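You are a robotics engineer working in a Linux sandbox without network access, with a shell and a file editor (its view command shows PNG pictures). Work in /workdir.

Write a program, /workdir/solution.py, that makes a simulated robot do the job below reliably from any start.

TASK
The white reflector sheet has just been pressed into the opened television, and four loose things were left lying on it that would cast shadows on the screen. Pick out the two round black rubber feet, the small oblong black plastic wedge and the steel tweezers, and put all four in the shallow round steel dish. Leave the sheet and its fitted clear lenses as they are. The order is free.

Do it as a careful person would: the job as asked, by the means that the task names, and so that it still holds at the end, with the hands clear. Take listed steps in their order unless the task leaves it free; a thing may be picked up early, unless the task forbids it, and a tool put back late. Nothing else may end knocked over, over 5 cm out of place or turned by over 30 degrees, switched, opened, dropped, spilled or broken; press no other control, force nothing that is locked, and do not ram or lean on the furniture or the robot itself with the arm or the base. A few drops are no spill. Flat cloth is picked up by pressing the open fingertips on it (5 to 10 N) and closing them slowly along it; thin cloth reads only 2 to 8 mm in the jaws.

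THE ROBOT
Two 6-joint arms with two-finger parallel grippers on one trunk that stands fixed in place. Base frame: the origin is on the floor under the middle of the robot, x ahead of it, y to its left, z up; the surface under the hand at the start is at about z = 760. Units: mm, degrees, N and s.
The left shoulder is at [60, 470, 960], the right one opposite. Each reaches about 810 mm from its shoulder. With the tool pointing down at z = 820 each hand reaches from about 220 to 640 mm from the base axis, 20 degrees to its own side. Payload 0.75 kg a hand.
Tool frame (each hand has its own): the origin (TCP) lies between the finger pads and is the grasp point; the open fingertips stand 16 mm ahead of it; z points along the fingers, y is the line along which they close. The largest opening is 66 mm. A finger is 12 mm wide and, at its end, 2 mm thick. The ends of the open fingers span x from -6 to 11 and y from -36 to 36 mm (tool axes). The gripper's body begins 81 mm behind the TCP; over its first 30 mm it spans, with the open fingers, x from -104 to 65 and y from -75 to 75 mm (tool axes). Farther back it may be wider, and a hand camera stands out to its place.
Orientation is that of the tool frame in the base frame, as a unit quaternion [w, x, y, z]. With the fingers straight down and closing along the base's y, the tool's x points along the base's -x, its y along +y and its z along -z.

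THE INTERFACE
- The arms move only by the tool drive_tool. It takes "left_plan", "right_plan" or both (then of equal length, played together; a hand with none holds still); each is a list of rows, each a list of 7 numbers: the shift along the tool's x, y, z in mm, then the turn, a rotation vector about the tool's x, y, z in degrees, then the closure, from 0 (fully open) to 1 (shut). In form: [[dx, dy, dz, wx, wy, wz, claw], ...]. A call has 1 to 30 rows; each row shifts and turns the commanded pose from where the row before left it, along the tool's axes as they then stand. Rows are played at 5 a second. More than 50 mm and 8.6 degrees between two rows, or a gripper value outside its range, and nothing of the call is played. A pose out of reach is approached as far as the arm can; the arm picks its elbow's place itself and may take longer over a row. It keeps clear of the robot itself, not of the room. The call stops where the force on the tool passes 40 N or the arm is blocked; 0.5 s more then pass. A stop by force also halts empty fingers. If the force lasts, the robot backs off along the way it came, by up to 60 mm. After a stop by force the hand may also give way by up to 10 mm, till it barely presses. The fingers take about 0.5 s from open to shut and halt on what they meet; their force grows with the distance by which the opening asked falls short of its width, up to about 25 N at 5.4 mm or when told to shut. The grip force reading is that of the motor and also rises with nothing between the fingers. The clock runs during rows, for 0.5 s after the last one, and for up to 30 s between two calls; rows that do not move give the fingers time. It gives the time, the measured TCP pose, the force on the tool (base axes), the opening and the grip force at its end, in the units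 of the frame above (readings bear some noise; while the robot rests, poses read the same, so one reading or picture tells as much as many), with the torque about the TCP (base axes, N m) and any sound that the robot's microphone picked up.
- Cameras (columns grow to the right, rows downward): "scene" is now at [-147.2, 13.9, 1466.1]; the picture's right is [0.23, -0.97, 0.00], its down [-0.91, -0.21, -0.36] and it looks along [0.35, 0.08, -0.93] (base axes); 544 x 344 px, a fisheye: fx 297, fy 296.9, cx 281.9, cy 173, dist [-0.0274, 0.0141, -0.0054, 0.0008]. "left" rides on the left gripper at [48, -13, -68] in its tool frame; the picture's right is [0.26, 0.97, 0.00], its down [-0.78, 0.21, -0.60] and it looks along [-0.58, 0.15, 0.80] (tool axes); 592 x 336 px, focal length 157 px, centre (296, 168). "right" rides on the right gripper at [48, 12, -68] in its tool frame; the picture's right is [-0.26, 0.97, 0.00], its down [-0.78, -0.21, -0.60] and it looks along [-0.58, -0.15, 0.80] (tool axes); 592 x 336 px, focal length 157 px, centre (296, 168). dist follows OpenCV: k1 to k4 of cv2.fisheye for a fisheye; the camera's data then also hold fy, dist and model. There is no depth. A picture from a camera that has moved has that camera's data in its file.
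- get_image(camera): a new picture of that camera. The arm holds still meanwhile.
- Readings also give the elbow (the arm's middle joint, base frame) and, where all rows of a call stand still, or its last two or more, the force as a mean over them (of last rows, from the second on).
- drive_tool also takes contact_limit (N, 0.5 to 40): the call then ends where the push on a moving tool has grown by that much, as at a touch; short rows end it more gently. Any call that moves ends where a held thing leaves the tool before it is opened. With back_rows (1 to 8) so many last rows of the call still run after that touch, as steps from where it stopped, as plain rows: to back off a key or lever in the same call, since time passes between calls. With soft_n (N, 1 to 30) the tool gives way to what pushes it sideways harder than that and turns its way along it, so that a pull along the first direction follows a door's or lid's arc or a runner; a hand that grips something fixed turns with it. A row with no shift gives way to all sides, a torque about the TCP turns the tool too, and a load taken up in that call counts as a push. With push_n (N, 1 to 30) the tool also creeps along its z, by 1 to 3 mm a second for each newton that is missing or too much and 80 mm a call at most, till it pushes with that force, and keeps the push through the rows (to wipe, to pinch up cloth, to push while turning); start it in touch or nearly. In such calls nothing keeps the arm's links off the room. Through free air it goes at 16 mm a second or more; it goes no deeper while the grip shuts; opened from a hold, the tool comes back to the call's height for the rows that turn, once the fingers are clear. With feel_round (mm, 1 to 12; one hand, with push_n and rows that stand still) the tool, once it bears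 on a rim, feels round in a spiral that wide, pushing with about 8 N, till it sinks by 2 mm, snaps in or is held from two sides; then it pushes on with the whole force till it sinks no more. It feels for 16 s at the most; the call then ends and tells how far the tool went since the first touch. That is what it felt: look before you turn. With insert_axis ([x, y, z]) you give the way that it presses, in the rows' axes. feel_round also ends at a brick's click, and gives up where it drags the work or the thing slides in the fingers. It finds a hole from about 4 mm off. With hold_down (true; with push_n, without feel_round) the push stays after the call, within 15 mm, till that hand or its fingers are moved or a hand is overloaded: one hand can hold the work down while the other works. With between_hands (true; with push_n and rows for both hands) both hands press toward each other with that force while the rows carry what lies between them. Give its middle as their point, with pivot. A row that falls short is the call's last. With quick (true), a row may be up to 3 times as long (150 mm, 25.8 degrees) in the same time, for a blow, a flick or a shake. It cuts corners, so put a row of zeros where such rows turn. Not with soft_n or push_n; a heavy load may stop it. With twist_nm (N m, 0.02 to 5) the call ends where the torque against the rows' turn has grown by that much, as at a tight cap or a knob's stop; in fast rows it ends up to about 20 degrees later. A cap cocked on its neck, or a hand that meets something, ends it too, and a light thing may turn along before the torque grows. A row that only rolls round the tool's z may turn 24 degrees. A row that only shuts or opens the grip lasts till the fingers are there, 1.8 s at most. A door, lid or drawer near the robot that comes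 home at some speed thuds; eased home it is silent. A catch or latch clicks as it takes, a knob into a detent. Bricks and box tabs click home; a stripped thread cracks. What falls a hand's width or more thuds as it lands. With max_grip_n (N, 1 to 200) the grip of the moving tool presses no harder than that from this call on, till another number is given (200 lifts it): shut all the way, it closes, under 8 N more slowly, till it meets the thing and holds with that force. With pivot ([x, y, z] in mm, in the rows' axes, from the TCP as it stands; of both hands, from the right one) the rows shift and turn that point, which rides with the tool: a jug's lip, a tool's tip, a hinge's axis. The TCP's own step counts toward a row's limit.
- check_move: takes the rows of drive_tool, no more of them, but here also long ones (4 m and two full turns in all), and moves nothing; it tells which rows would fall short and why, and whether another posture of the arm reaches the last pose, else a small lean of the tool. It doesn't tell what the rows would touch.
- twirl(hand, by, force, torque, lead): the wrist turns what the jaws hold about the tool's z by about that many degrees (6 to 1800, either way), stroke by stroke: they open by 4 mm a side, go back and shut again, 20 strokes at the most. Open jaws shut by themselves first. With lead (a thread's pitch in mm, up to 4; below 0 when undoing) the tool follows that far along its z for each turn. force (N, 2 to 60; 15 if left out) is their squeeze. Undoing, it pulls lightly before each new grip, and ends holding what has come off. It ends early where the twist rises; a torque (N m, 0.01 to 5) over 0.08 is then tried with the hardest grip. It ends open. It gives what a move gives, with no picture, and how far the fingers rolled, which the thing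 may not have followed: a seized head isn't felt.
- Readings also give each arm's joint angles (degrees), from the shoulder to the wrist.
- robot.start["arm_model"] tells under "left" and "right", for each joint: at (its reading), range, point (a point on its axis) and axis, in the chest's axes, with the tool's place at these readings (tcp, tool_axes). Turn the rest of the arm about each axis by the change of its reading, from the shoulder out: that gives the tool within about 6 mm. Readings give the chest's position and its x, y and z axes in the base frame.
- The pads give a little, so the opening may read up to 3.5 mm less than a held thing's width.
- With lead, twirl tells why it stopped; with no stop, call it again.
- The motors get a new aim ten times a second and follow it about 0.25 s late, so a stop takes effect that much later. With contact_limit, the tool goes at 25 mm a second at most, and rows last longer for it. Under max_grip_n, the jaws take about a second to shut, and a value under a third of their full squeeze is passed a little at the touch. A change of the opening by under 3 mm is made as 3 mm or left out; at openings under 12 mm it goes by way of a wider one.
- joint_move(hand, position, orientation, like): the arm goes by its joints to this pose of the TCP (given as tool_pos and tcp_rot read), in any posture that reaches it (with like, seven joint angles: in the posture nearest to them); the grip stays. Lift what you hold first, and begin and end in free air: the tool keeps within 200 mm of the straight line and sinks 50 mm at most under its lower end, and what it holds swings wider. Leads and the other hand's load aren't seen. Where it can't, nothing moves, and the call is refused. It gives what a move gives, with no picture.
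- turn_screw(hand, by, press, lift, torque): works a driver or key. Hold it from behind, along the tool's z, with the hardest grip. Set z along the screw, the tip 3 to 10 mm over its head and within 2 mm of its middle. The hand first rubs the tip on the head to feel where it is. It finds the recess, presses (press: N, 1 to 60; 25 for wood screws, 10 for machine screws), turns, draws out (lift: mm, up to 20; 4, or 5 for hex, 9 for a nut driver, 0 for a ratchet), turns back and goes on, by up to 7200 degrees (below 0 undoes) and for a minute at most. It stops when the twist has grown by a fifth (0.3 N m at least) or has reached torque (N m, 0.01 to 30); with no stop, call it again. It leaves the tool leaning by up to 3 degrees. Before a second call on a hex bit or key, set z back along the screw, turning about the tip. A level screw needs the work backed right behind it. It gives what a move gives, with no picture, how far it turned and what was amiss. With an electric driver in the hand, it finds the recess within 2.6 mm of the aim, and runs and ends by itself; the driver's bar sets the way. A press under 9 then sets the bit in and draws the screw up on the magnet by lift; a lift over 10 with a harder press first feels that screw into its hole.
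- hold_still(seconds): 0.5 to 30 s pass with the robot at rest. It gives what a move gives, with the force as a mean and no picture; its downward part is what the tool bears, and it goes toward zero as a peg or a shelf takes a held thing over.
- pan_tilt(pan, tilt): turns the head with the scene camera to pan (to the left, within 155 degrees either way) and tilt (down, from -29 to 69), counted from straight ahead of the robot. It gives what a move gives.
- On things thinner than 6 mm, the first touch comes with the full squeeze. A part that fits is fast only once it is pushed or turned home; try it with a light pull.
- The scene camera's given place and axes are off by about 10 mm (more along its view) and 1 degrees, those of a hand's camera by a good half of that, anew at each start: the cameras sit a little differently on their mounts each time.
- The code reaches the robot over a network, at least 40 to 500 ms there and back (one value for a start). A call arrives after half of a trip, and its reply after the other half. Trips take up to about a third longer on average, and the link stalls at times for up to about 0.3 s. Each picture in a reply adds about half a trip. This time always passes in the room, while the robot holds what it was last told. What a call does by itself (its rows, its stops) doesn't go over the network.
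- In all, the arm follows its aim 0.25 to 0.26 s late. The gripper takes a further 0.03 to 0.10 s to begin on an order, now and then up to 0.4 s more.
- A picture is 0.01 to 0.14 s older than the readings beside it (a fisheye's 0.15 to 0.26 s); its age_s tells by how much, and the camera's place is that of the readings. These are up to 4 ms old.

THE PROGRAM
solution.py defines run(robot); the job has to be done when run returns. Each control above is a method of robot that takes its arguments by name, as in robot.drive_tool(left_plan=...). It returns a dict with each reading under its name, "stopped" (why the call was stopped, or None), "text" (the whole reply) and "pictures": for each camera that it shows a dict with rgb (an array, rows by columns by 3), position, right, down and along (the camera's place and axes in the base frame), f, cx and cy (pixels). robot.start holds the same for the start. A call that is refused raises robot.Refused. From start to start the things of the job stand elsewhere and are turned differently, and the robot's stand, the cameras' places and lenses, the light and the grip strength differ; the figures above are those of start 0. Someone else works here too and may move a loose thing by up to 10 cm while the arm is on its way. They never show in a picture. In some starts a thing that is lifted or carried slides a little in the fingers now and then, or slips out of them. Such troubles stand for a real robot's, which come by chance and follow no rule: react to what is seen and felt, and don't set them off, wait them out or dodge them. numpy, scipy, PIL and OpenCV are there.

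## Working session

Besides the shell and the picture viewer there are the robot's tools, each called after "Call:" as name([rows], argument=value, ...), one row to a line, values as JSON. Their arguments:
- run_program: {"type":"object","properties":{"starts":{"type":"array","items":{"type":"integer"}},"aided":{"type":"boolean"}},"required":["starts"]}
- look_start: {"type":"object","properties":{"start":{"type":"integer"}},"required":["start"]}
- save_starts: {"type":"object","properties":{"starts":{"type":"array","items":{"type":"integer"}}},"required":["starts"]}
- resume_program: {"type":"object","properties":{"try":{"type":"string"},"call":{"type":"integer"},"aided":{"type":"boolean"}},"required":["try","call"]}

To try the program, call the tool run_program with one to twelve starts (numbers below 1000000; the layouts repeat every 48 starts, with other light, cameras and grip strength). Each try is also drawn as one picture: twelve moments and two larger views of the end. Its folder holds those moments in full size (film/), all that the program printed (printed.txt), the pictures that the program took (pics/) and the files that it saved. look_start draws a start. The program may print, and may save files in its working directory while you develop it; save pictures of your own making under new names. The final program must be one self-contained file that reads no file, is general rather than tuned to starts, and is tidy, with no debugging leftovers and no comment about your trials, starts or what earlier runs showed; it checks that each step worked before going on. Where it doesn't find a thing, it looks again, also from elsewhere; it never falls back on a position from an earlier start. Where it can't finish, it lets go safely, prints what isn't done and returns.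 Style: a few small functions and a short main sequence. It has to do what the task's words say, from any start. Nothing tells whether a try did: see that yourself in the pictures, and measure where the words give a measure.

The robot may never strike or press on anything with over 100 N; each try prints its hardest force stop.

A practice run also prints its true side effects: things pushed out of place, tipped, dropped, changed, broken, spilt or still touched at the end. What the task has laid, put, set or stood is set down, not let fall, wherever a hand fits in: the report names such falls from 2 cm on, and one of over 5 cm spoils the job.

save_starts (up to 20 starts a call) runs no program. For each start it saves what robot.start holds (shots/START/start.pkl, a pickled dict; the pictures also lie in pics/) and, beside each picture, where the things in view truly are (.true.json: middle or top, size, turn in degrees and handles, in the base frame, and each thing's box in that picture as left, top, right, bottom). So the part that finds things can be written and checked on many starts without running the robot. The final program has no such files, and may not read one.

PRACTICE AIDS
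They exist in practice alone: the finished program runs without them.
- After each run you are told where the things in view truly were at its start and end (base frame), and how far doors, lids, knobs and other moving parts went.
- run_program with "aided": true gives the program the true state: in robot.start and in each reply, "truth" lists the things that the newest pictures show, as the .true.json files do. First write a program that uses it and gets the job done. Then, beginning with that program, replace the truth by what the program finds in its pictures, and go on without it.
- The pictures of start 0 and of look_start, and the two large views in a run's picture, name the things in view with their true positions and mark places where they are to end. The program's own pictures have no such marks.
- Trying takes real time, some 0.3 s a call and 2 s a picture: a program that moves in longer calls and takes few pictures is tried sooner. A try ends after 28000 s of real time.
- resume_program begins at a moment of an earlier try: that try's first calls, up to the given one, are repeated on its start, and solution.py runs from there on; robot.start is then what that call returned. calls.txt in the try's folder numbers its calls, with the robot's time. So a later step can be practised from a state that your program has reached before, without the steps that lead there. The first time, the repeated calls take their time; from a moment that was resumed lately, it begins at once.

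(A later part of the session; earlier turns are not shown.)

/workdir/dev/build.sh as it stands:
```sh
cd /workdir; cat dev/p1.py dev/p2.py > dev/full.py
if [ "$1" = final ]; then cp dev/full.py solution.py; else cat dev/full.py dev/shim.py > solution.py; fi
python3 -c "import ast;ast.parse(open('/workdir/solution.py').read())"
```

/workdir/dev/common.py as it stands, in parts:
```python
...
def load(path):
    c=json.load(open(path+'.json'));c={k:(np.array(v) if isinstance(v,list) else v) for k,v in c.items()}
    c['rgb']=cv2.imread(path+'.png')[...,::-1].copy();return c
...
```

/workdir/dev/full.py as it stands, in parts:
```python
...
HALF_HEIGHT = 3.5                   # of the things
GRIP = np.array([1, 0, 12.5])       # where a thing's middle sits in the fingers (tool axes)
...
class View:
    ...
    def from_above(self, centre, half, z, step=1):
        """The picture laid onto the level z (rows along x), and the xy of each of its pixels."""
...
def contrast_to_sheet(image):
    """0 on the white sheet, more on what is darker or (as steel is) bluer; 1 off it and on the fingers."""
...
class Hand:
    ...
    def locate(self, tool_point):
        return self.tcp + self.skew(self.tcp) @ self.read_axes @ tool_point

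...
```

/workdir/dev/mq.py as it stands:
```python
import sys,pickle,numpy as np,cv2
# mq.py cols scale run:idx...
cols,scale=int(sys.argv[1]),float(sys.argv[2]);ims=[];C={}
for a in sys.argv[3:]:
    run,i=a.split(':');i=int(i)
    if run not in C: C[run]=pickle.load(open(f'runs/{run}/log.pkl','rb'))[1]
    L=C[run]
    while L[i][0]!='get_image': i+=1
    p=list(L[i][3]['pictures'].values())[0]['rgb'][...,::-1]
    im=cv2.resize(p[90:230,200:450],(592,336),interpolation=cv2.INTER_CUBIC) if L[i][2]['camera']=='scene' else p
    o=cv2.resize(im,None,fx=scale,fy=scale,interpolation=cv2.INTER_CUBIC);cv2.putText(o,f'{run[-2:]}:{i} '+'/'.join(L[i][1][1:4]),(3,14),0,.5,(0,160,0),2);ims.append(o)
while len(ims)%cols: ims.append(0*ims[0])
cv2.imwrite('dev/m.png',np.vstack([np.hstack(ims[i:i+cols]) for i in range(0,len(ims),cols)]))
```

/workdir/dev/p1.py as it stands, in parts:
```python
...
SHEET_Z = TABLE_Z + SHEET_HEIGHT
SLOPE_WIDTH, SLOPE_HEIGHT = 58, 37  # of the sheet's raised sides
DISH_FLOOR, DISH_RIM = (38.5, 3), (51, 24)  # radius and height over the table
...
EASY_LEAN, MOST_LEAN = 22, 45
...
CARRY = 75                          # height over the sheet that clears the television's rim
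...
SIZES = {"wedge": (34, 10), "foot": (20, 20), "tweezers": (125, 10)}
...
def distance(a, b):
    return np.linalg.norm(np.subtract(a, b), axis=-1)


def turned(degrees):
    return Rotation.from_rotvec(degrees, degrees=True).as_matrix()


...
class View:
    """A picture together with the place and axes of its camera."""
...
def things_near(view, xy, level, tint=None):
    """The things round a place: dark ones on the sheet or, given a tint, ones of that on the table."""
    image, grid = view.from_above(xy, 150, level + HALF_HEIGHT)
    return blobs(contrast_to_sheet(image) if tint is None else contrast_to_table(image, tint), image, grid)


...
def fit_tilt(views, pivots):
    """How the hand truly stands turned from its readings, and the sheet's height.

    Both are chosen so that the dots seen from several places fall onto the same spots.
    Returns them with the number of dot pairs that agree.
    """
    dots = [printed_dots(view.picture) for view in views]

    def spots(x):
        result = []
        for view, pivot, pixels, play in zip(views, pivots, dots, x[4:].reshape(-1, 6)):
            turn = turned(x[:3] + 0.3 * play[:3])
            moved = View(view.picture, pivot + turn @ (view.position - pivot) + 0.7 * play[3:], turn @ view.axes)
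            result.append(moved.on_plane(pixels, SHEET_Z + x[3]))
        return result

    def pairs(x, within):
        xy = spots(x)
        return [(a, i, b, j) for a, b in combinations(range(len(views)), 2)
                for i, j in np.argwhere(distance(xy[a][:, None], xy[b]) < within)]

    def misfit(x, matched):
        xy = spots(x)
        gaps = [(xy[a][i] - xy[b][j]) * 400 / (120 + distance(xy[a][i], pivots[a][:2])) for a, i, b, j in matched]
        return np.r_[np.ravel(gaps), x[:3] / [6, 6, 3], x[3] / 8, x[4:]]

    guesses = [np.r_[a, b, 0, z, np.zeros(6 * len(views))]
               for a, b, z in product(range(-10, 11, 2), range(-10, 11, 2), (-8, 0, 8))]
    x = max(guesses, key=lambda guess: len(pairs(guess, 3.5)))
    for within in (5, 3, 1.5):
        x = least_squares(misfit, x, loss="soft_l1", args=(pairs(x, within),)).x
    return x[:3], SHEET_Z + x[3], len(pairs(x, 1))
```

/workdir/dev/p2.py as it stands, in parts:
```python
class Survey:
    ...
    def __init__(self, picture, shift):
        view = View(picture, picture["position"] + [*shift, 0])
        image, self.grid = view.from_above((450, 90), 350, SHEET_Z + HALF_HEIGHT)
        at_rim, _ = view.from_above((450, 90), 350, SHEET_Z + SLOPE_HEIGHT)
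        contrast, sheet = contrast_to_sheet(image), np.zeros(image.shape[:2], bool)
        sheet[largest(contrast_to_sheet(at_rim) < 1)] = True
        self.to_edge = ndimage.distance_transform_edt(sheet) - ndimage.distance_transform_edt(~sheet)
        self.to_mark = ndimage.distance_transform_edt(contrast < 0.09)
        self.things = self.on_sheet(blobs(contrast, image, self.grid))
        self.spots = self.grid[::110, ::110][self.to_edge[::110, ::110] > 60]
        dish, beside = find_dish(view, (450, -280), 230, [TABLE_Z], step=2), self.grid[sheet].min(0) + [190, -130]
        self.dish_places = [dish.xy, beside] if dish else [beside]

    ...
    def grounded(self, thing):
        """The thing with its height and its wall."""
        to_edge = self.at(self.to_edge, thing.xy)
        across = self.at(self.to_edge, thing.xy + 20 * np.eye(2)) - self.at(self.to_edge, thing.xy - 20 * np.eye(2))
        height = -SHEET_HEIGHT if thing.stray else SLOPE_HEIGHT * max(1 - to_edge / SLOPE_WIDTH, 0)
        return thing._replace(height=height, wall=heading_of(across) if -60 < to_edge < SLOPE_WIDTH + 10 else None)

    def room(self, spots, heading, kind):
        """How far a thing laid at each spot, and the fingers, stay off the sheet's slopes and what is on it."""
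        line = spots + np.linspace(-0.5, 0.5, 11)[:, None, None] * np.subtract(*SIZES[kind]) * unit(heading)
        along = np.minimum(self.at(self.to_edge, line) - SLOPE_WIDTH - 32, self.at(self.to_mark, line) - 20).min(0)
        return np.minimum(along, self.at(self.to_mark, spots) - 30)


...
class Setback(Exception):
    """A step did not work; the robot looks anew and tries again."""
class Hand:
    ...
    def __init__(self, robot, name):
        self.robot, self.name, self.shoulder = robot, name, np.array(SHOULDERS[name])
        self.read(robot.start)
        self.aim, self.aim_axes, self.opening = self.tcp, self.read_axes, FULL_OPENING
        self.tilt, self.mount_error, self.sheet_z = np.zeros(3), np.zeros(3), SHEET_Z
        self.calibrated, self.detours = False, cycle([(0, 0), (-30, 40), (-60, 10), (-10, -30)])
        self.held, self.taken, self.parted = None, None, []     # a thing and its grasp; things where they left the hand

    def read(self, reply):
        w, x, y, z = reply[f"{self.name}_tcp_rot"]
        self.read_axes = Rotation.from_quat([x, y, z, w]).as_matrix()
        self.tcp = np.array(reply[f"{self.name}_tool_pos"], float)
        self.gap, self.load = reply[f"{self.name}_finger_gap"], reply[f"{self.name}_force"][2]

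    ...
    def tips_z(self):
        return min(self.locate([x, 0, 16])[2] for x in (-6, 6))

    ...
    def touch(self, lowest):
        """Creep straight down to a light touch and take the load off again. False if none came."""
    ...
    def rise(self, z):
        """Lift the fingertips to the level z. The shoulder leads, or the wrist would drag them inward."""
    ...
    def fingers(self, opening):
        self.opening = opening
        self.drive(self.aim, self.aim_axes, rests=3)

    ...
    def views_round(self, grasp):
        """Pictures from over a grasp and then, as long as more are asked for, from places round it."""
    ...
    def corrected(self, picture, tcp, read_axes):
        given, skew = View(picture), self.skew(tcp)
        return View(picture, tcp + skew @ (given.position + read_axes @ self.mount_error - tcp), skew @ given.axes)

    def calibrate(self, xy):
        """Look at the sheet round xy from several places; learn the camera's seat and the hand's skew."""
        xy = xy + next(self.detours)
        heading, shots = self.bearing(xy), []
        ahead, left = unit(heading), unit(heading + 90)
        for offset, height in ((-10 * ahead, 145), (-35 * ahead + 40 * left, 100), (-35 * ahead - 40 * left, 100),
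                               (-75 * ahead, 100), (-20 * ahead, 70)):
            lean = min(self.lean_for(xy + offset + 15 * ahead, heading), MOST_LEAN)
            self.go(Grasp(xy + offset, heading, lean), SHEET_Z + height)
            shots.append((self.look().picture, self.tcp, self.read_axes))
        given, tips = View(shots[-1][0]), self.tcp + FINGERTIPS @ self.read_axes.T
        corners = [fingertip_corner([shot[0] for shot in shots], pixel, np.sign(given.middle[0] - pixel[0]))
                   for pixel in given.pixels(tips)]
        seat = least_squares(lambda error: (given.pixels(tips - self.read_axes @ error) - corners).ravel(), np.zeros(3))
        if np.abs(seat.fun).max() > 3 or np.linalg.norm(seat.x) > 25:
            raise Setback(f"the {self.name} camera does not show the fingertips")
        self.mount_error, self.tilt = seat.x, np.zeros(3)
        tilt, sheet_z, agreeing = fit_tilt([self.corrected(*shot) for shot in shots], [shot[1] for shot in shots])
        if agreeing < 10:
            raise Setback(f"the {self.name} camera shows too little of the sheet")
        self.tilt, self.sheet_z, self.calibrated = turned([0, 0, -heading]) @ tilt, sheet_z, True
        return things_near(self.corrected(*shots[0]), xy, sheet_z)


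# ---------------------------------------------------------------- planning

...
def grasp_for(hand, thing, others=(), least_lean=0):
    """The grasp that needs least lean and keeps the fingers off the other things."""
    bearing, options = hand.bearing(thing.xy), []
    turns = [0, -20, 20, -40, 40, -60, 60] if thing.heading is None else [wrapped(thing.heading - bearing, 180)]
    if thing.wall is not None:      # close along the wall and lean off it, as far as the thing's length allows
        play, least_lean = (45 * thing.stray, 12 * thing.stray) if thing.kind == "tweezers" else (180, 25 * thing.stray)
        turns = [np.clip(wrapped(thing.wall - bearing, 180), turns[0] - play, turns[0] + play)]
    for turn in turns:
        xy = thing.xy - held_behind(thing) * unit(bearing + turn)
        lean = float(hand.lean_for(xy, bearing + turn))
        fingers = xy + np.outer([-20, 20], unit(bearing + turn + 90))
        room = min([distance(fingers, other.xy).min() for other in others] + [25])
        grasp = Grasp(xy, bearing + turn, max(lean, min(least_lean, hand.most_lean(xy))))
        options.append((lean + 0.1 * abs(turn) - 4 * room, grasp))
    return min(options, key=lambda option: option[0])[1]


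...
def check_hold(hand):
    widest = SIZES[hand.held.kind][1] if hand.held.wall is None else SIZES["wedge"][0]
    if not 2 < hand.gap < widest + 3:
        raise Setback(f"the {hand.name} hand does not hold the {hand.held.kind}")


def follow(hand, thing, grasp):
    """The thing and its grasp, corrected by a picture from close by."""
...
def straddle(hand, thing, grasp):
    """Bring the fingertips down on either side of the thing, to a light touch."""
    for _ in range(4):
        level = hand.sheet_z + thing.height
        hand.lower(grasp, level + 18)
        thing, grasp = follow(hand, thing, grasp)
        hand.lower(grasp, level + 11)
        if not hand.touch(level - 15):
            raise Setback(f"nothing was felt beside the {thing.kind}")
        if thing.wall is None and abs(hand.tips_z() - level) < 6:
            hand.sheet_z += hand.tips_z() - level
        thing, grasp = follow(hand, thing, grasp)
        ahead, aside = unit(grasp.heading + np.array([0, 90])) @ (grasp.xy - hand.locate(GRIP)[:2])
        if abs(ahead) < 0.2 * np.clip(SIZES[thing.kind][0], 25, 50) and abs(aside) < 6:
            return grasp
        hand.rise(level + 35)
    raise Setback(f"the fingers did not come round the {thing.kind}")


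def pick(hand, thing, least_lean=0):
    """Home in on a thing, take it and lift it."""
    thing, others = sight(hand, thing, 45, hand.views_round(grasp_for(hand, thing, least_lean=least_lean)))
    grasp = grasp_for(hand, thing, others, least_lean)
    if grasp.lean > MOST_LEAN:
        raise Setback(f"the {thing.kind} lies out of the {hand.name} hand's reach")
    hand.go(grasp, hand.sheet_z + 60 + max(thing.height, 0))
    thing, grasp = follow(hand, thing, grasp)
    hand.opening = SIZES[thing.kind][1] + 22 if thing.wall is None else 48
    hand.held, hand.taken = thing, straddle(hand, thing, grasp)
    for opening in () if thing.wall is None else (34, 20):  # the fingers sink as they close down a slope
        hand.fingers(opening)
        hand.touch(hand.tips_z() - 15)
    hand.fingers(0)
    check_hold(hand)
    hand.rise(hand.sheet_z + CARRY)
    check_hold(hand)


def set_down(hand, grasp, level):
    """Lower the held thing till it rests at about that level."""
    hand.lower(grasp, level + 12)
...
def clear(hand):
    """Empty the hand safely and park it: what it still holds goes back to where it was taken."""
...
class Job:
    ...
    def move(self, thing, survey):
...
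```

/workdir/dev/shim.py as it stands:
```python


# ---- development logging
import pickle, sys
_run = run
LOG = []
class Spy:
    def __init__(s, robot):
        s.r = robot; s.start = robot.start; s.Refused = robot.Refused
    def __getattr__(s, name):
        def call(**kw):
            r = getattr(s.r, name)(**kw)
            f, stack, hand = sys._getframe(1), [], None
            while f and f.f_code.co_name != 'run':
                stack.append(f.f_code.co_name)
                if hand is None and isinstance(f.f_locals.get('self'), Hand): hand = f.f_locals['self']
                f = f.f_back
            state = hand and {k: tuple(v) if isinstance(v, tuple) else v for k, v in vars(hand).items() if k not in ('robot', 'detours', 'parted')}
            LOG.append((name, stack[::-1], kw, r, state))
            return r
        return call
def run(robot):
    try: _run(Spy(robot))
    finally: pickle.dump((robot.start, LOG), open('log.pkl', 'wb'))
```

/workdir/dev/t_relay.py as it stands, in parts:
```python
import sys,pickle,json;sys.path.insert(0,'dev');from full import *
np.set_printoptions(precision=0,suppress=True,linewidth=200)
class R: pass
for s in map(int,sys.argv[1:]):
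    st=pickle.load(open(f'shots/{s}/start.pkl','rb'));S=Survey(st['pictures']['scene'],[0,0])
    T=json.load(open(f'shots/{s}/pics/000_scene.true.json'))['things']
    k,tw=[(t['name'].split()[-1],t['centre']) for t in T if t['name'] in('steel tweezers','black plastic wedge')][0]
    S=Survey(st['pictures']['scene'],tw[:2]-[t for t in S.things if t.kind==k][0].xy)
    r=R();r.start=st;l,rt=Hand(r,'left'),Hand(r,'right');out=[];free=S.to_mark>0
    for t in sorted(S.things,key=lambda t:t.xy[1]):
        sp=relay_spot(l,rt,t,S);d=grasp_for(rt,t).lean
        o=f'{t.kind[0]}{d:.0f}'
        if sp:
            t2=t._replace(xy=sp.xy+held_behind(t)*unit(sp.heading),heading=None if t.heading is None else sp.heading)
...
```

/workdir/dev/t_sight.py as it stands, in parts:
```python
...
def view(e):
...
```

```bash
cd /workdir; python - <<'E'
s=open('dev/p1.py').read()
old=s[s.index("    guesses = [np.r_[a, b, 0, z"):]
new='''    def refined(x):
        for within in (5, 3, 1.5):
            x = least_squares(misfit, x, loss="soft_l1", args=(pairs(x, within),)).x
        return x

    guesses = [np.r_[guess, np.zeros(6 * len(views))]
               for guess in product(range(-10, 11, 2), range(-10, 11, 2), (-6, 0, 6), (-8, 0, 8))]
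    guesses.sort(key=lambda guess: -len(pairs(guess, 3.5)))
    best = max(map(refined, guesses[:4]), key=lambda x: len(pairs(x, 1)))
    return (best[:3], SHEET_Z + best[3]) if len(pairs(best, 1)) >= max(10, sum(map(len, dots)) / 2) else None
'''
s=s.replace(old,new)
s=s.replace('''    """How the hand truly stands turned from its readings, and the sheet's height.

    Both are chosen so that the dots seen from several places fall onto the same spots.
    Returns them with the number of dot pairs that agree.
''','''    """How the hand truly stands turned from its readings, and the sheet's height; or None.

    Both are chosen so that the dots seen from several places fall onto the same spots.
''')
s=s.replace("SLOPE_WIDTH, SLOPE_HEIGHT = 58, 37  # of the sheet's raised sides","SLOPE_WIDTH, SLOPE_HEIGHT = 55, 37  # of the sheet's raised ends")
open('dev/p1.py','w').write(s)

s=open('dev/p2.py').read()
old=s[s.index("        tilt, sheet_z, agreeing = fit_tilt"):s.index("# ---------------------------------------------------------------- planning")]
new='''        fit = fit_tilt([self.corrected(*shot) for shot in shots], [shot[1] for shot in shots])
        if not fit:
            raise Setback(f"the {self.name} camera shows too little of the sheet")
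        self.tilt, self.sheet_z, self.calibrated = turned([0, 0, -heading]) @ fit[0], fit[1], True
        return things_near(self.corrected(*shots[0]), xy, self.sheet_z)


'''
s=s.replace(old,new)
s=s.replace('''        self.to_edge = ndimage.distance_transform_edt(sheet) - ndimage.distance_transform_edt(~sheet)
''','''        inward = ndimage.distance_transform_edt(sheet, sampling=(0.85, 1))  # the long sides slope more widely
        self.to_edge = inward - ndimage.distance_transform_edt(~sheet)
''')
s=s.replace("SLOPE_WIDTH - 32","SLOPE_WIDTH - 31").replace("SLOPE_WIDTH + 10","SLOPE_WIDTH + 17")
# touch is trusted
old=s[s.index("        if not hand.touch(level - 15):\n            raise Setback(f\"nothing was felt"):s.index("        thing, grasp = follow(hand, thing, grasp)\n        ahead, aside")]
new='''        if not hand.touch(level - 20):
            raise Setback(f"nothing was felt beside the {thing.kind}")
        if thing.wall is None:
            hand.sheet_z = np.clip(hand.tips_z() - thing.height, SHEET_Z - 12, SHEET_Z + 12)
'''
s=s.replace(old,new)
old=s[s.index("    for opening in () if thing.wall is None else (34, 20)"):s.index("    hand.fingers(0)\n")]
new='''    hand.tried.append(hand.taken)
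    while hand.opening > SIZES[thing.kind][1] + 14:     # a finger on a slope or a lens sinks as it closes
        hand.fingers(hand.opening - 14)
        hand.touch(hand.tips_z() - 15)
'''
s=s.replace(old,new)
s=s.replace('''    """The grasp that needs least lean and keeps the fingers off the other things."""''','''    """The grasp that needs least lean, keeps the fingers off the other things and has not failed before."""''')
s=s.replace('''        options.append((lean + 0.1 * abs(turn) - 4 * room, grasp))''','''        failures = sum(distance(xy, old.xy) < 20 and abs(grasp.heading - old.heading) < 30 for old in hand.missed)
        options.append((lean + 0.1 * abs(turn) - 4 * room + 15 * failures + 200 * (lean > MOST_LEAN), grasp))''')
s=s.replace("    hand.tried.append(hand.taken)\n","    hand.missed.append(hand.taken)\n")
s=s.replace('''    hand.rise(hand.sheet_z + CARRY)
    check_hold(hand)


def set_down''','''    hand.rise(hand.sheet_z + CARRY)
    check_hold(hand)
    hand.missed.clear()


def set_down''')
s=s.replace('''        self.held, self.taken, self.parted = None, None, []     # a thing and its grasp; things where they left the hand
''','''        self.held, self.taken = None, None      # a thing and its grasp
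        self.missed, self.parted = [], []       # grasps that failed; things where they left the hand
''')
open('dev/p2.py','w').write(s)
E
sed -i "s/'detours', 'parted')/'detours', 'parted', 'missed')/" dev/shim.py; sh dev/build.sh; cat > dev/t.py <<'E'
import sys,pickle,time;sys.path.insert(0,'dev');from full import *
from multiprocessing import Pool
np.set_printoptions(precision=1,suppress=True,linewidth=200)
def one(r):
    t=time.process_time();f=fit_tilt([View(*v) for v in r[1]],r[2])
    return (r[0],f,r[3][0],time.process_time()-t)
if __name__=='__main__':
    R=Pool(2).map(one,pickle.load(open('dev/cal.pkl','rb')))
    print([(n,f) for n,f,z,t in R if not f or abs(f[1]-z)>1],max(r[3] for r in R))
E
python dev/t.py; python dev/t_relay.py 1 7 9 14 17 18 20 | cut -c1-250
```

```text
[('027_start18r', (array([ 3.2,  2.5, -7.3]), np.float64(769.9914016277146)))] 2.360291119000003
1 [435.  90.] w0 | f11 | f20 | t90>L0 [392. -21.] h-20 put8 pick0
7 [387. 191.] w17 | f27>L0 [346.  34.] h-20 put0 pick3 | f38>L0 [346.  34.] h-20 put0 pick3 | t90>L0 [375.  56.] h30 put0 pick14
9 [482. 143.] w34>L24 [400.  46.] h50 put0 pick14 | f32>L11 [436.  -2.] h-30 put10 pick9 | f42>L3 [436.  -2.] h-30 put10 pick9 | t90>L0 [433.  37.] h10 put1 pick25
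14 [487. 193.] w90>L12 [442.  52.] h50 put0 pick22 | f90>L2 [442.  40.] h-20 put2 pick19 | f90>L0 [442.  40.] h-20 put2 pick19 | t90>L0 [452.  75.] h60 put0 pick29
17 [489.  92.] w17 | f21 | f30>L14 [400.  -8.] h-20 put6 pick2 | t90>L0 [439.  -8.] h0 put19 pick13
18 [436. 143.] w15 | f23>L2 [388.  -8.] h-20 put4 pick0 | f33>L0 [388.  -8.] h-20 put4 pick0 | t90>L0 [398.  27.] h60 put0 pick9
20 [490. 192.] w90>L12 [460.  76.] h60 put0 pick31 | f90>L3 [460.  40.] h-20 put6 pick22 | f90>L0 [460.  40.] h-20 put6 pick22 | t90>L0 [489.  62.] h30 put33 pick36
```

Call:
run_program(starts=[18,20,9,1], aided=true)

```text
start 18: the program ran to its end; ended at 561 s after 346 calls; force stops 0; side effects: none; picture: runs/028_start18/film.png
truly, at the start (base frame, mm): black plastic wedge middle [441.0, 0.0, 777.0], turned -82.0 degrees; steel screw dish middle [477.0, -286.0, 774.0], turned -43.0 degrees; rubber foot middle [450.0, 49.0, 776.0], turned -89.0 degrees; rubber foot middle [450.0, 90.0, 775.0], turned -87.0 degrees; steel tweezers middle [439.0, 142.0, 773.0], turned -4.0 degrees; white reflector sheet middle [451.0, 249.0, 782.0], its own corners [[251.0, 598.0, 809.0], [251.0, -98.0, 809.0], [652.0, -98.0, 808.0], [652.0, 598.0, 808.0]], 100% lying open; opened television middle [450.0, 248.0, 788.0], turned -90.0 degrees; sprung leg of the steel tweezers middle [438.0, 142.0, 776.0], turned to 3.4 degrees (shut 0.0, open 4.0); heart pattern blanket middle [635.0, 143.0, 761.0], its own corners [[260.0, 633.0, 761.0], [260.0, -315.0, 761.0], [1010.0, -315.0, 761.0], [1010.0, 482.0, 761.0]], 100% lying open; red probe of the LED tester middle [600.0, -223.0, 766.0], turned -98.0 degrees
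truly, at the end (base frame, mm): black plastic wedge middle [487.0, -305.0, 770.0], turned -160.0 degrees; steel screw dish middle [480.0, -281.0, 774.0], turned -44.0 degrees; rubber foot middle [460.0, -272.0, 770.0], turned -96.0 degrees; steel tweezers middle [504.0, -272.0, 781.0], turned 21.0 degrees; sprung leg of the steel tweezers middle [503.0, -272.0, 785.0], turned to 3.4 degrees (shut 0.0, open 4.0); white reflector sheet middle [452.0, 251.0, 782.0], its own corners [[251.0, 600.0, 808.0], [252.0, -96.0, 809.0], [653.0, -95.0, 808.0], [651.0, 600.0, 809.0]], 99% lying open; opened television middle [451.0, 249.0, 788.0], turned -90.0 degrees; red probe of the LED tester middle [600.0, -223.0, 766.0], turned -98.0 degrees; black lead of the multimeter middle [399.0, 638.0, 746.0]; red lead of the multimeter middle [439.0, 639.0, 758.0]; black probe of the LED tester middle [630.0, -223.0, 766.0], turned -98.0 degrees
truly, parts that move: sprung leg of the steel tweezers turns from 0 (shut) to 4 (open) degrees: 3.4 at the start, 3.3 to 3.6 on the way, 3.4 at the end; top drawer of the chest slides from 0 (shut) to 380 (open) mm: 0 at the start, 0 to 0 on the way, 0 at the end
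Trying again: the left hand does not hold the tweezers
All four things lie in the dish.

start 20: the program ran to its end; ended at 485 s after 359 calls; force stops 0; side effects: none; picture: runs/028_start20/film.png
truly, at the start (base frame, mm): steel screw dish middle [532.0, -175.0, 774.0], turned -140.0 degrees; rubber foot middle [500.0, 100.0, 776.0], turned -90.0 degrees; rubber foot middle [500.0, 140.0, 775.0], turned -87.0 degrees; steel tweezers middle [489.0, 192.0, 773.0], turned -4.0 degrees; sprung leg of the steel tweezers middle [488.0, 192.0, 776.0], turned to 3.4 degrees (shut 0.0, open 4.0); white reflector sheet middle [501.0, 299.0, 782.0], its own corners [[301.0, 648.0, 809.0], [301.0, -48.0, 809.0], [702.0, -48.0, 808.0], [702.0, 648.0, 808.0]], 100% lying open; opened television middle [500.0, 298.0, 788.0], turned -90.0 degrees
truly, at the end (base frame, mm): black plastic wedge middle [542.0, -194.0, 770.0], turned 21.0 degrees; steel screw dish middle [535.0, -173.0, 774.0], turned -141.0 degrees; rubber foot middle [554.0, -155.0, 770.0], turned -97.0 degrees; rubber foot middle [515.0, -165.0, 770.0], turned -92.0 degrees; steel tweezers middle [558.0, -169.0, 781.0], turned 25.0 degrees; white reflector sheet middle [503.0, 300.0, 782.0], its own corners [[302.0, 648.0, 808.0], [304.0, -48.0, 808.0], [704.0, -47.0, 809.0], [703.0, 649.0, 809.0]], 100% lying open; opened television middle [501.0, 298.0, 788.0], turned -90.0 degrees; sprung leg of the steel tweezers middle [557.0, -169.0, 784.0], turned to 3.4 degrees (shut 0.0, open 4.0); black lead of the multimeter middle [449.0, 688.0, 746.0]; red probe of the LED tester middle [650.0, -172.0, 766.0], turned -98.0 degrees; red lead of the multimeter middle [489.0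, 690.0, 758.0]
truly, parts that move: sprung leg of the steel tweezers turns from 0 (shut) to 4 (open) degrees: 3.4 at the start, 2.6 to 3.4 on the way, 3.4 at the end; top drawer of the chest slides from 0 (shut) to 380 (open) mm: 0 at the start, 0 to 0 on the way, 0 at the end
All four things lie in the dish.

start 9: the program ran to its end; ended at 532 s after 419 calls; force stops 0; side effects: none; picture: runs/028_start9/film.png
truly, at the start (base frame, mm): black plastic wedge middle [491.0, 0.0, 777.0], turned -83.0 degrees; steel screw dish middle [542.0, -270.0, 774.0], turned 153.0 degrees; rubber foot middle [500.0, 50.0, 776.0], turned -91.0 degrees; rubber foot middle [500.0, 90.0, 775.0], turned -87.0 degrees; sprung leg of the steel tweezers middle [488.0, 142.0, 776.0], turned to 3.4 degrees (shut 0.0, open 4.0); white reflector sheet middle [501.0, 249.0, 782.0], its own corners [[301.0, 598.0, 809.0], [301.0, -98.0, 809.0], [702.0, -98.0, 808.0], [702.0, 598.0, 808.0]], 100% lying open; opened television middle [500.0, 248.0, 788.0], turned -90.0 degrees; heart pattern blanket middle [685.0, 143.0, 761.0], its own corners [[310.0, 633.0, 761.0], [310.0, -315.0, 761.0], [1060.0, -315.0, 761.0], [1060.0, 482.0, 761.0]], 100% lying open
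truly, at the end (base frame, mm): black plastic wedge middle [509.0, -257.0, 770.0], turned 25.0 degrees; steel screw dish middle [526.0, -267.0, 774.0], turned 150.0 degrees; rubber foot middle [533.0, -290.0, 770.0], turned -117.0 degrees; rubber foot middle [541.0, -258.0, 770.0], turned -123.0 degrees; steel tweezers middle [550.0, -264.0, 781.0], turned 21.0 degrees; sprung leg of the steel tweezers middle [549.0, -264.0, 784.0], turned to 3.4 degrees (shut 0.0, open 4.0); white reflector sheet middle [503.0, 251.0, 782.0], its own corners [[302.0, 599.0, 808.0], [304.0, -97.0, 808.0], [704.0, -96.0, 809.0], [703.0, 600.0, 809.0]], 100% lying open; opened television middle [501.0, 249.0, 788.0], turned -90.0 degrees; black lead of the multimeter middle [449.0, 638.0, 746.0]; red lead of the multimeter middle [489.0, 639.0, 758.0]; red probe of the LED tester middle [650.0, -223.0, 766.0], turned -98.0 degrees; black probe of the LED tester middle [680.0, -223.0, 766.0], turned -98.0 degrees
truly, parts that move: sprung leg of the steel tweezers turns from 0 (shut) to 4 (open) degrees: 3.4 at the start, 3.1 to 3.4 on the way, 3.4 at the end; top drawer of the chest slides from 0 (shut) to 380 (open) mm: 0 at the start, 0 to 0 on the way, 0 at the end
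Trying again: the wedge is not where it was
Trying again: the wedge is not where it was
Trying again: the wedge is not where it was
All four things lie in the dish.

start 1: the program ran to its end; ended at 307 s after 237 calls; force stops 0; side effects: none; picture: runs/028_start1/film.png
truly, at the start (base frame, mm): black plastic wedge middle [441.0, -50.0, 776.0], turned -82.0 degrees; steel screw dish middle [431.0, -352.0, 774.0], turned -123.0 degrees; rubber foot middle [450.0, -1.0, 776.0], turned -90.0 degrees; rubber foot middle [450.0, 40.0, 775.0], turned -89.0 degrees; steel tweezers middle [439.0, 92.0, 773.0], turned -4.0 degrees; sprung leg of the steel tweezers middle [438.0, 92.0, 776.0], turned to 3.4 degrees (shut 0.0, open 4.0); white reflector sheet middle [451.0, 199.0, 782.0], its own corners [[251.0, 548.0, 809.0], [251.0, -148.0, 809.0], [652.0, -148.0, 808.0], [652.0, 548.0, 808.0]], 100% lying open; opened television middle [450.0, 198.0, 788.0], turned -90.0 degrees; red probe of the LED tester middle [600.0, -273.0, 766.0], turned -98.0 degrees; heart pattern blanket middle [635.0, 93.0, 761.0], its own corners [[260.0, 583.0, 761.0], [260.0, -365.0, 761.0], [1010.0, -365.0, 761.0], [1010.0, 432.0, 761.0]], 100% lying open; black probe of the LED tester middle [630.0, -273.0, 766.0], turned -98.0 degrees
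truly, at the end (base frame, mm): black plastic wedge middle [440.0, -368.0, 770.0], turned -163.0 degrees; steel screw dish middle [433.0, -344.0, 774.0], turned -123.0 degrees; rubber foot middle [444.0, -334.0, 770.0], turned -118.0 degrees; rubber foot middle [415.0, -334.0, 770.0], turned -117.0 degrees; steel tweezers middle [459.0, -338.0, 782.0], turned 18.0 degrees; sprung leg of the steel tweezers middle [458.0, -339.0, 785.0], turned to 3.4 degrees (shut 0.0, open 4.0); white reflector sheet middle [453.0, 200.0, 782.0], its own corners [[252.0, 549.0, 808.0], [253.0, -147.0, 808.0], [654.0, -146.0, 809.0], [653.0, 549.0, 809.0]], 100% lying open; opened television middle [451.0, 199.0, 788.0], turned -90.0 degrees; black lead of the multimeter middle [399.0, 588.0, 746.0]; red lead of the multimeter middle [439.0, 589.0, 758.0]; red probe of the LED tester middle [599.0, -273.0, 766.0], turned -98.0 degrees; black probe of the LED tester middle [629.0, -273.0, 766.0], turned -98.0 degrees
truly, parts that move: sprung leg of the steel tweezers turns from 0 (shut) to 4 (open) degrees: 3.4 at the start, 3.3 to 3.5 on the way, 3.4 at the end; top drawer of the chest slides from 0 (shut) to 380 (open) mm: 0 at the start, 0 to 0 on the way, 0 at the end
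All four things lie in the dish.
```

```bash
cd /workdir; cat > dev/trk.sh <<'E'
python dev/lg.py $1 | grep PIC | cut -c1-190 | awk '{k=$6$7$8$9$10; if(k!=p) print; p=k}' | sed 's/ PIC//; s/views_round.look//; s/move.//; s/hover_over_dish//'
E
sh dev/trk.sh 028_start9 | sed -n '1,200p' | awk 'length>0' | cut -c1-150 | head -64; python dev/t_sum.py 028_start9 028_start18 028_start20 028_start1 | cut -c1-250;  sh dev/trk.sh 028_start18 | tail -18 | cut -c1-150
```

```text
3 scene survey None W[491,0,777] D[542,-270,774] F[500,50,776] F[500,90,775]
5 right survey/calibrate/look 772.0 W[491,0,777] D[542,-270,774] F[500,50,776] F[500,90,775] T[489,142,773]
17 right check_dish// 774.2 W[491,0,777] D[542,-270,774] F[500,50,776] F[500,90,775]
20 left calibrate/look 772.0 W[491,0,777] D[542,-270,774] F[500,50,776] F[500,90,775] T[489,142,773]
30 left pick/sight/ 772.1 W[491,0,777] D[542,-270,774] F[500,50,776]
44 left pick/straddle/follow/look 775.5 W[492,-1,775] D[542,-270,774] F[501,48,775]
66 scene survey None W[405,51,777] D[542,-270,774] F[499,50,777]
70 right pick/sight/ 774.2 W[405,51,777] D[542,-270,774] F[499,50,777] F[499,90,775] T[488,142,773]
83 right pick/straddle/follow/look 775.3 W[405,52,777] D[542,-270,774] F[500,51,776] F[499,91,775] T[489,143,773]
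87 scene survey None W[405,52,777] D[542,-270,774] F[500,50,777] F[499,91,775] T[489,143,773]
89 right check_dish// 775.3 W[405,52,777] D[542,-270,774] F[500,50,777]
91 right pick/sight/ 775.3 W[405,52,777] D[542,-270,774] F[500,50,777] F[499,91,775] T[489,143,773]
104 right pick/straddle/follow/look 775.2 W[403,52,777] D[542,-270,774] F[500,51,776] F[500,91,775] T[490,143,773]
108 scene survey None W[403,52,777] D[542,-270,774] F[501,51,776] F[500,91,775] T[490,143,773]
110 right check_dish// 775.2 W[403,52,777] D[542,-270,774] F[501,51,776]
112 right pick/sight/ 775.2 W[403,52,777] D[542,-270,774] F[501,51,776] F[500,91,775] T[490,143,773]
125 right pick/straddle/follow/look 775.7 W[398,54,777] D[542,-270,774] F[501,51,777] F[500,91,775] T[490,143,773]
132 right check_dish// 775.7 W[398,54,777] D[542,-270,774] F[501,51,777]
135 left pick/sight/ 775.5 D[542,-270,774] F[501,51,777] F[500,91,775] T[490,143,773]
148 left pick/straddle/follow/look 774.6 D[542,-270,774] F[502,50,775] F[501,90,775] T[491,142,773]
169 scene survey None D[542,-270,774] F[446,-3,776] F[501,89,775] T[490,141,773]
173 right pick/sight/ 775.7 W[399,51,777] D[542,-270,774] F[446,-3,776] F[501,89,775] T[490,141,773]
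187 right pick/straddle/follow/look 774.2 W[400,51,778] D[542,-270,774] F[446,-3,775] F[501,89,775] T[491,141,773]
200 right put_in_dish/look 774.2 D[542,-270,774] F[549,-294,812] F[501,89,775] T[491,141,773]
213 scene survey None D[537,-272,774] F[545,-292,770] F[501,89,775] T[491,141,773]
218 left pick/sight/ 774.6 D[537,-272,774] F[545,-292,770] F[501,89,775]
220 left pick/follow/look 774.6 D[537,-272,774] F[545,-292,770] F[501,89,775] T[491,141,773]
231 left pick/straddle/follow/look 774.1 D[537,-272,774] F[545,-292,770] F[502,88,775] T[491,140,773]
252 scene survey None D[537,-272,774] F[545,-292,770] F[434,6,777] T[490,142,773]
256 right pick/sight/ 774.2 W[399,53,777] D[537,-272,774] F[434,6,777] T[490,142,773]
269 right pick/straddle/follow/look 774.1 W[400,54,776] D[537,-272,774] F[435,7,775] T[490,143,773]
283 right put_in_dish/look 774.1 D[537,-272,774] F[545,-292,770] F[551,-262,809] T[492,142,773]
296 scene survey None D[535,-270,774] F[542,-292,770] F[549,-260,770] T[492,142,773]
331 scene survey None D[535,-270,774] F[542,-292,770] F[549,-260,770] T[471,67,773]
335 right pick/sight/ 774.1 D[535,-270,774] T[471,67,773]
348 right pick/straddle/follow/look 777.1 D[535,-270,774] T[472,68,773]
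363 right put_in_dish/look 777.1 D[535,-270,774] F[542,-292,770] F[549,-260,770] T[548,-273,804]
373 scene survey None D[530,-266,774] F[536,-289,770] F[544,-257,770] T[554,-263,781]
377 right pick/sight/ 777.1 W[403,54,777] D[530,-266,774] T[554,-263,781]
389 right pick/straddle/follow/look 775.1 W[403,55,777] D[530,-266,774] T[554,-263,781]
403 right put_in_dish/look 775.1 W[514,-257,807] D[530,-266,774] F[536,-289,770] T[553,-263,781]
415 scene survey None W[509,-257,770] D[526,-267,774] F[533,-290,770] T[550,-264,781]
417 right check_dish// 775.1 W[509,-257,770] D[526,-267,774] F[533,-290,770] F[541,-258,770] T[550,-264,781]
028_start9 17:0/0.32 68:0/0.31 89:0/0.30 110:0/0.30 132:0/0.32 171:0/0.31 215:307/0.30 254:302/0.32 298:616/0.34 333:619/0.35 375:611/0.88 417:934/0.82
    dishmoves [(213, 5), (373, 6), (415, 4)] j6 (12.7, 366) fz (10.0, 408) stops [] [] straddles 11/16
028_start18 17:0/0.36 61:322/0.35 110:324/0.33 155:635/0.36 194:644/0.34 238:967/0.37 266:970/0.36 302:972/0.34 344:920/0.88
    dishmoves [] j6 (11.3, 335) fz (11.4, 256) stops [(210, 'ng left the tool; the com'), (261, 'ng left the tool; the com')] [] straddles 8/16
028_start20 17:0/0.34 67:0/0.34 108:297/0.33 148:295/0.33 194:602/0.39 232:604/0.37 277:903/0.39 315:895/0.39 357:1133/0.90
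    dishmoves [] j6 (12.7, 351) fz (11.6, 207) stops [(211, 'ng left the tool; the com')] [] straddles 8/16
028_start1 17:0/0.34 59:290/0.32 101:590/0.42 143:887/0.42 190:903/0.40 235:972/0.91
    dishmoves [(57, 5)] j6 (7.3, 135) fz (10.8, 33) stops [] [] straddles 5/10
112 right pick/sight/ 767.9 D[476,-285,774] F[395,-6,776] F[451,90,775] T[439,140,773]
126 right pick/straddle/follow/look 770.3 D[476,-285,774] F[396,-5,774] F[452,91,775] T[440,141,773]
140 right put_in_dish/look 770.3 W[481,-307,770] D[476,-285,774] F[489,-273,812] F[452,90,775] T[440,141,773]
153 scene survey None W[481,-307,770] D[476,-283,774] F[493,-272,770] F[452,90,775] T[440,141,773]
171 left pick/straddle/follow/look 773.0 W[481,-307,770] D[476,-283,774] F[493,-272,770] F[452,90,775] T[440,140,773]
192 scene survey None W[481,-307,770] D[476,-283,774] F[493,-272,770] F[402,10,776] T[441,142,773]
196 right pick/sight/ 770.3 D[476,-283,774] F[402,10,776] T[441,142,773]
209 right pick/straddle/follow/look 770.4 D[476,-283,774] F[403,11,775] T[441,143,773]
223 right put_in_dish/look 770.4 W[481,-307,770] D[476,-283,774] F[493,-272,770] F[454,-274,807] T[441,142,774]
236 scene survey None W[483,-307,770] D[477,-282,774] F[495,-272,770] F[457,-274,770] T[441,142,773]
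254 left pick/straddle/follow/look 772.6 W[483,-307,770] D[477,-282,774] F[495,-272,770] F[457,-274,770] T[442,141,773]
264 scene survey None W[483,-307,770] D[477,-282,774] F[495,-272,770] F[457,-274,770] T[451,133,773]
300 scene survey None W[483,-307,770] D[477,-282,774] F[495,-272,770] F[457,-274,770] T[424,45,773]
304 right pick/sight/ 770.4 D[477,-282,774] T[424,45,773]
317 right pick/straddle/follow/look 769.7 D[477,-282,774] T[424,46,773]
330 right put_in_dish/look 769.7 W[483,-307,770] D[477,-282,774] F[495,-272,770] F[457,-274,770] T[506,-280,813]
342 scene survey None W[486,-306,770] D[480,-282,774] F[499,-271,770] F[460,-273,770] T[506,-273,782]
344 right check_dish// 769.7 W[486,-306,770] D[480,-281,774] F[499,-271,770] F[460,-272,770] T[505,-272,782]
```

```bash
cd /workdir; python dev/lg.py 028_start18 207 216 | cut -c1-220;python dev/lg.py 028_start18 254 263 | cut -c1-220; python dev/lg.py 028_start20 208 215 | cut -c1-220; python dev/mq.py 2 1.1 028_start9:70 028_start9:83 028_start9:104 028_start9:125
```

```text
207 334 r move/pick/straddle/touch [406.5  13.1 786.7] lag [ 2.7  1.3 10. ] r [ 0.  -0.3 -0.3] F [-10.1 -15.7   6. ] g 42.1  
208 335 r move/pick/straddle/touch [406.7  13.6 787. ] lag [2.9 1.8 7.3] r [ 0.2 -0.4 -0.3] F [6.  9.6 6.3] g 42.1  
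209 PIC right move/pick/straddle/follow/look 770.4 D[476,-283,774] F[403,11,775] T[441,143,773]
210 338 r move/pick/fingers [407.5  13.3 787.1] lag [0. 0. 0.] r [0. 0. 0.] F [ 8.7 11.7  3. ] g 27.3 stopped in row 1 (right hand): the held thing left 
211 340 r move/pick/touch [409.   14.8 786.8] lag [ 1.5  1.5 10. ] r [ 0.5 -0.5  0.1] F [ 6.2  7.7 10.1] g 27.7  
212 342 r move/pick/touch [409.1  14.9 786.9] lag [ 1.6  1.6 10. ] r [ 0.5 -0.5  0.1] F [ -5.7 -10.3   7.9] g 27.7  
213 343 r move/pick/touch [408.9  14.8 787. ] lag [1.4 1.5 7.1] r [ 0.5 -0.4  0.1] F [-1.4 -4.1  5.7] g 27.7  
214 345 r move/pick/fingers [407.6  16.  787.1] lag [0.1 2.7 7.2] r [ 0.6 -0.4  0.1] F [0.5 1.5 4.8] g 17.2  
215 346 r move/pick/rise [409.4  18.6 799.8] lag [ -3.9  -2.7 -16.8] r [-1.4  0.9  0.2] F [16.1 25.8 -5.4] g 17.2  
216 348 r move/pick/rise [409.4  17.5 858.5] lag [ -3.9  -3.8 -20.4] r [-1.6  0.9  0.1] F [-0.3  0.2 -8. ] g 17.2  
254 PIC left move/pick/straddle/follow/look 772.6 W[483,-307,770] D[477,-282,774] F[495,-272,770] F[457,-274,770] T[442,141,773]
255 410 l move/pick/fingers [427.4 140.5 788.5] lag [-0.5 -2.7  7. ] r [-0.1  0.   0.3] F [ 2.4 -1.9  1.7] g 17.9  
256 412 l move/pick/touch [428.4 139.4 788.2] lag [ 0.5 -3.8 10. ] r [-0.3 -0.3  0.3] F [-2.4  1.6 11.4] g 17.6  
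257 414 l move/pick/touch [428.3 139.6 788.3] lag [ 0.4 -3.6 10. ] r [-0.3 -0.3  0.3] F [ 1.4 -1.2  7.1] g 17.9  
258 416 l move/pick/touch [427.8 139.9 788.4] lag [-0.1 -3.3  7.1] r [-0.3 -0.2  0.3] F [-7.2  4.8  3.4] g 17.9  
259 418 l move/pick/fingers [427.  141.1 788.5] lag [-0.9 -2.1  7.2] r [0.1 0.  0.3] F [-7.   6.4  1.9] g 9.0  
260 419 l move/pick/rise [429.9 138.7 799.6] lag [ -5.5   2.2 -12.1] r [1.5 1.8 0.3] F [ 6.1 -5.3 -6.5] g 9.0  
261 421 l move/pick/rise [430.2 138.5 862.4] lag [0. 0. 0.] r [0. 0. 0.] F [ 0.6 -2.3  0.7] g 0.0 stopped in row 5 (left hand): the held thing left  
262 423 l survey/clear_hands/clear/let_go/fingers [430.  138.3 862.3] lag [-0.2 -0.2 -0.1] r [-0.1  0.  -0. ] F [ 0.6 -1.6 -0.2] g 10.1  
263 426 l survey/clear_hands/clear/park/go [ 303.5  378.3 1001.6] lag [ 2.6 -1.3 -0.9] r [-0.5 -0.1 -0. ] F [12.5 -5.6  2.1] g 65.9  
208 282 l move/pick/straddle/touch [504.8 136.7 789.3] lag [ 3.9 -2.5 10. ] r [-0.5 -0.2 -0.1] F [-4.2  1.5  7.5] g 42.1  
209 283 l move/pick/straddle/touch [504.7 136.8 789.3] lag [ 3.8 -2.4  7. ] r [-0.5 -0.2 -0.1] F [ 5.9 -4.6  5.7] g 42.1  
210 PIC left move/pick/straddle/follow/look 773.0 W[539,-196,770] D[534,-176,774] F[552,-158,770] F[500,141,775] T[490,193,773]
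211 285 l move/pick/fingers [505.  137.  789.5] lag [0. 0. 0.] r [0. 0. 0.] F [ 9.7 -7.3  3.1] g 27.3 stopped in row 1 (left hand): the held thing left  
212 287 l move/pick/touch [506.2 136.  789.3] lag [ 1.2 -1.  10. ] r [-0.3 -0.5  0.1] F [ 6.1 -4.7 11.3] g 26.5  
213 289 l move/pick/touch [506.  136.1 789.3] lag [ 1.  -0.9 10. ] r [-0.3 -0.5  0.1] F [ 8.9 -7.4  8.8] g 26.5  
214 290 l move/pick/touch [505.8 136.3 789.5] lag [ 0.8 -0.7  7.2] r [-0.2 -0.4  0. ] F [-2.3  1.   4.3] g 26.5  
215 292 l move/pick/fingers [505.8 136.2 789.8] lag [ 0.8 -0.8  7.5] r [-0.2 -0.4  0. ] F [-9.   7.7  2.4] g 17.2  
```

View /workdir/dev/m.png

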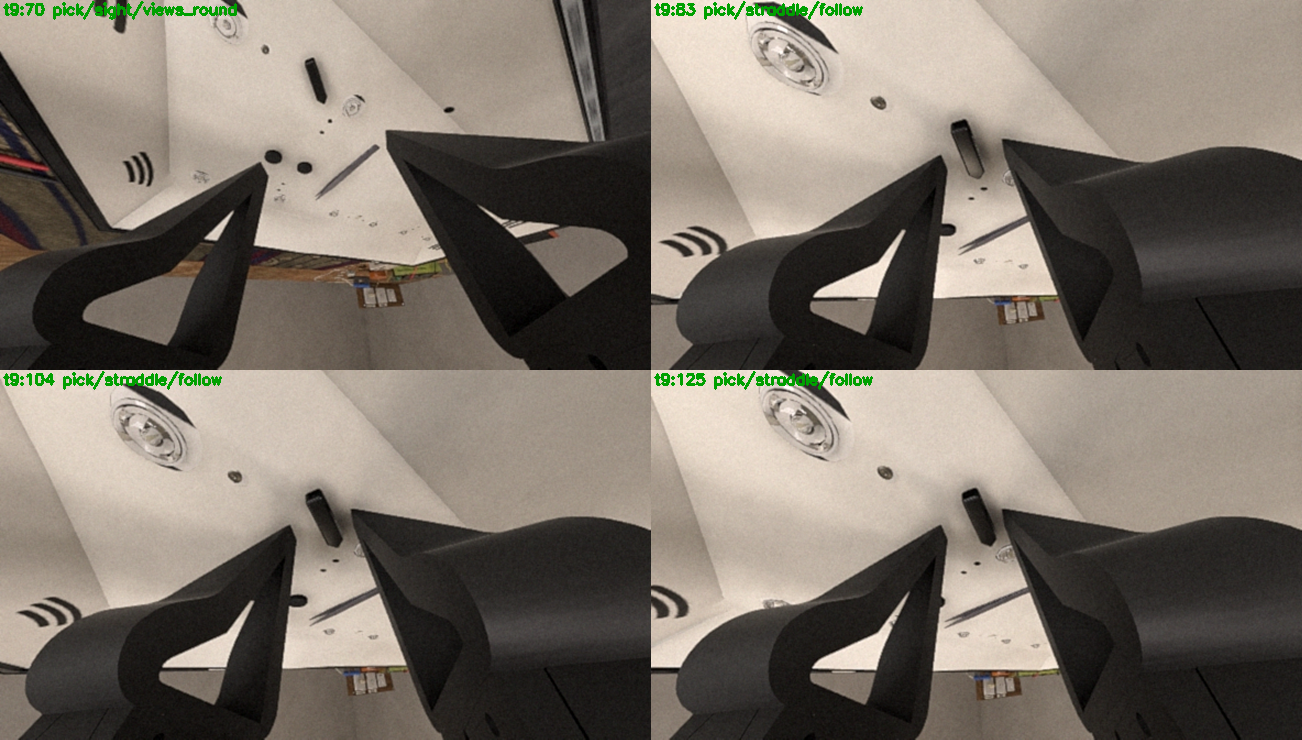

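```bash
cd /workdir; cat > dev/t.py <<'E'
import sys,pickle;sys.path.insert(0,'dev');from full import *
import full
from t_sight import view
st,L=pickle.load(open('runs/028_start9/log.pkl','rb'));ims=[]
oc=full.classify
def cl(p,peak):
    r=oc(p,peak);v=np.sqrt(np.linalg.eigvalsh(np.cov(p.T)))
    if distance(p.mean(0),g)<40: print('   ',len(p),v.round(1),round(len(p)/(4*np.pi*v[0]*v[1]+1),2),round(float(peak),2),r and r[0],(p.mean(0)-g).round())
    return r
full.classify=cl
for i in (83,104,125,389,44):
    h,v=view(L[i]);g=h.locate(GRIP)[:2];print(i,h.sheet_z,h.tips_z());things_near(v,g,h.sheet_z)
    im,grid=v.from_above(g,150,h.sheet_z+HALF_HEIGHT);c=contrast_to_sheet(im)
    ims.append(cv2.resize(np.vstack([im[100:200,100:200,::-1],np.dstack([c*255]*3)[100:200,100:200]]).astype(np.uint8),None,fx=2.5,fy=2.5))
cv2.imwrite('dev/m.png',np.hstack(ims))
E
python dev/t.py
```

```text
83 775.3362882934478 775.3362882934478
    518 [ 4.2 10.6] 0.93 0.73 None [-1. -0.]
104 775.2414166673184 775.2414166673184
125 775.6504162440588 775.6504162440588
389 775.1281326733175 775.1281326733175
    471 [ 3.7 10.4] 0.98 0.83 wedge [-0.  1.]
44 775.5309588774074 775.5309588774074
    411 [ 2.8 11.9] 0.98 0.81 wedge [-1.  5.]
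```

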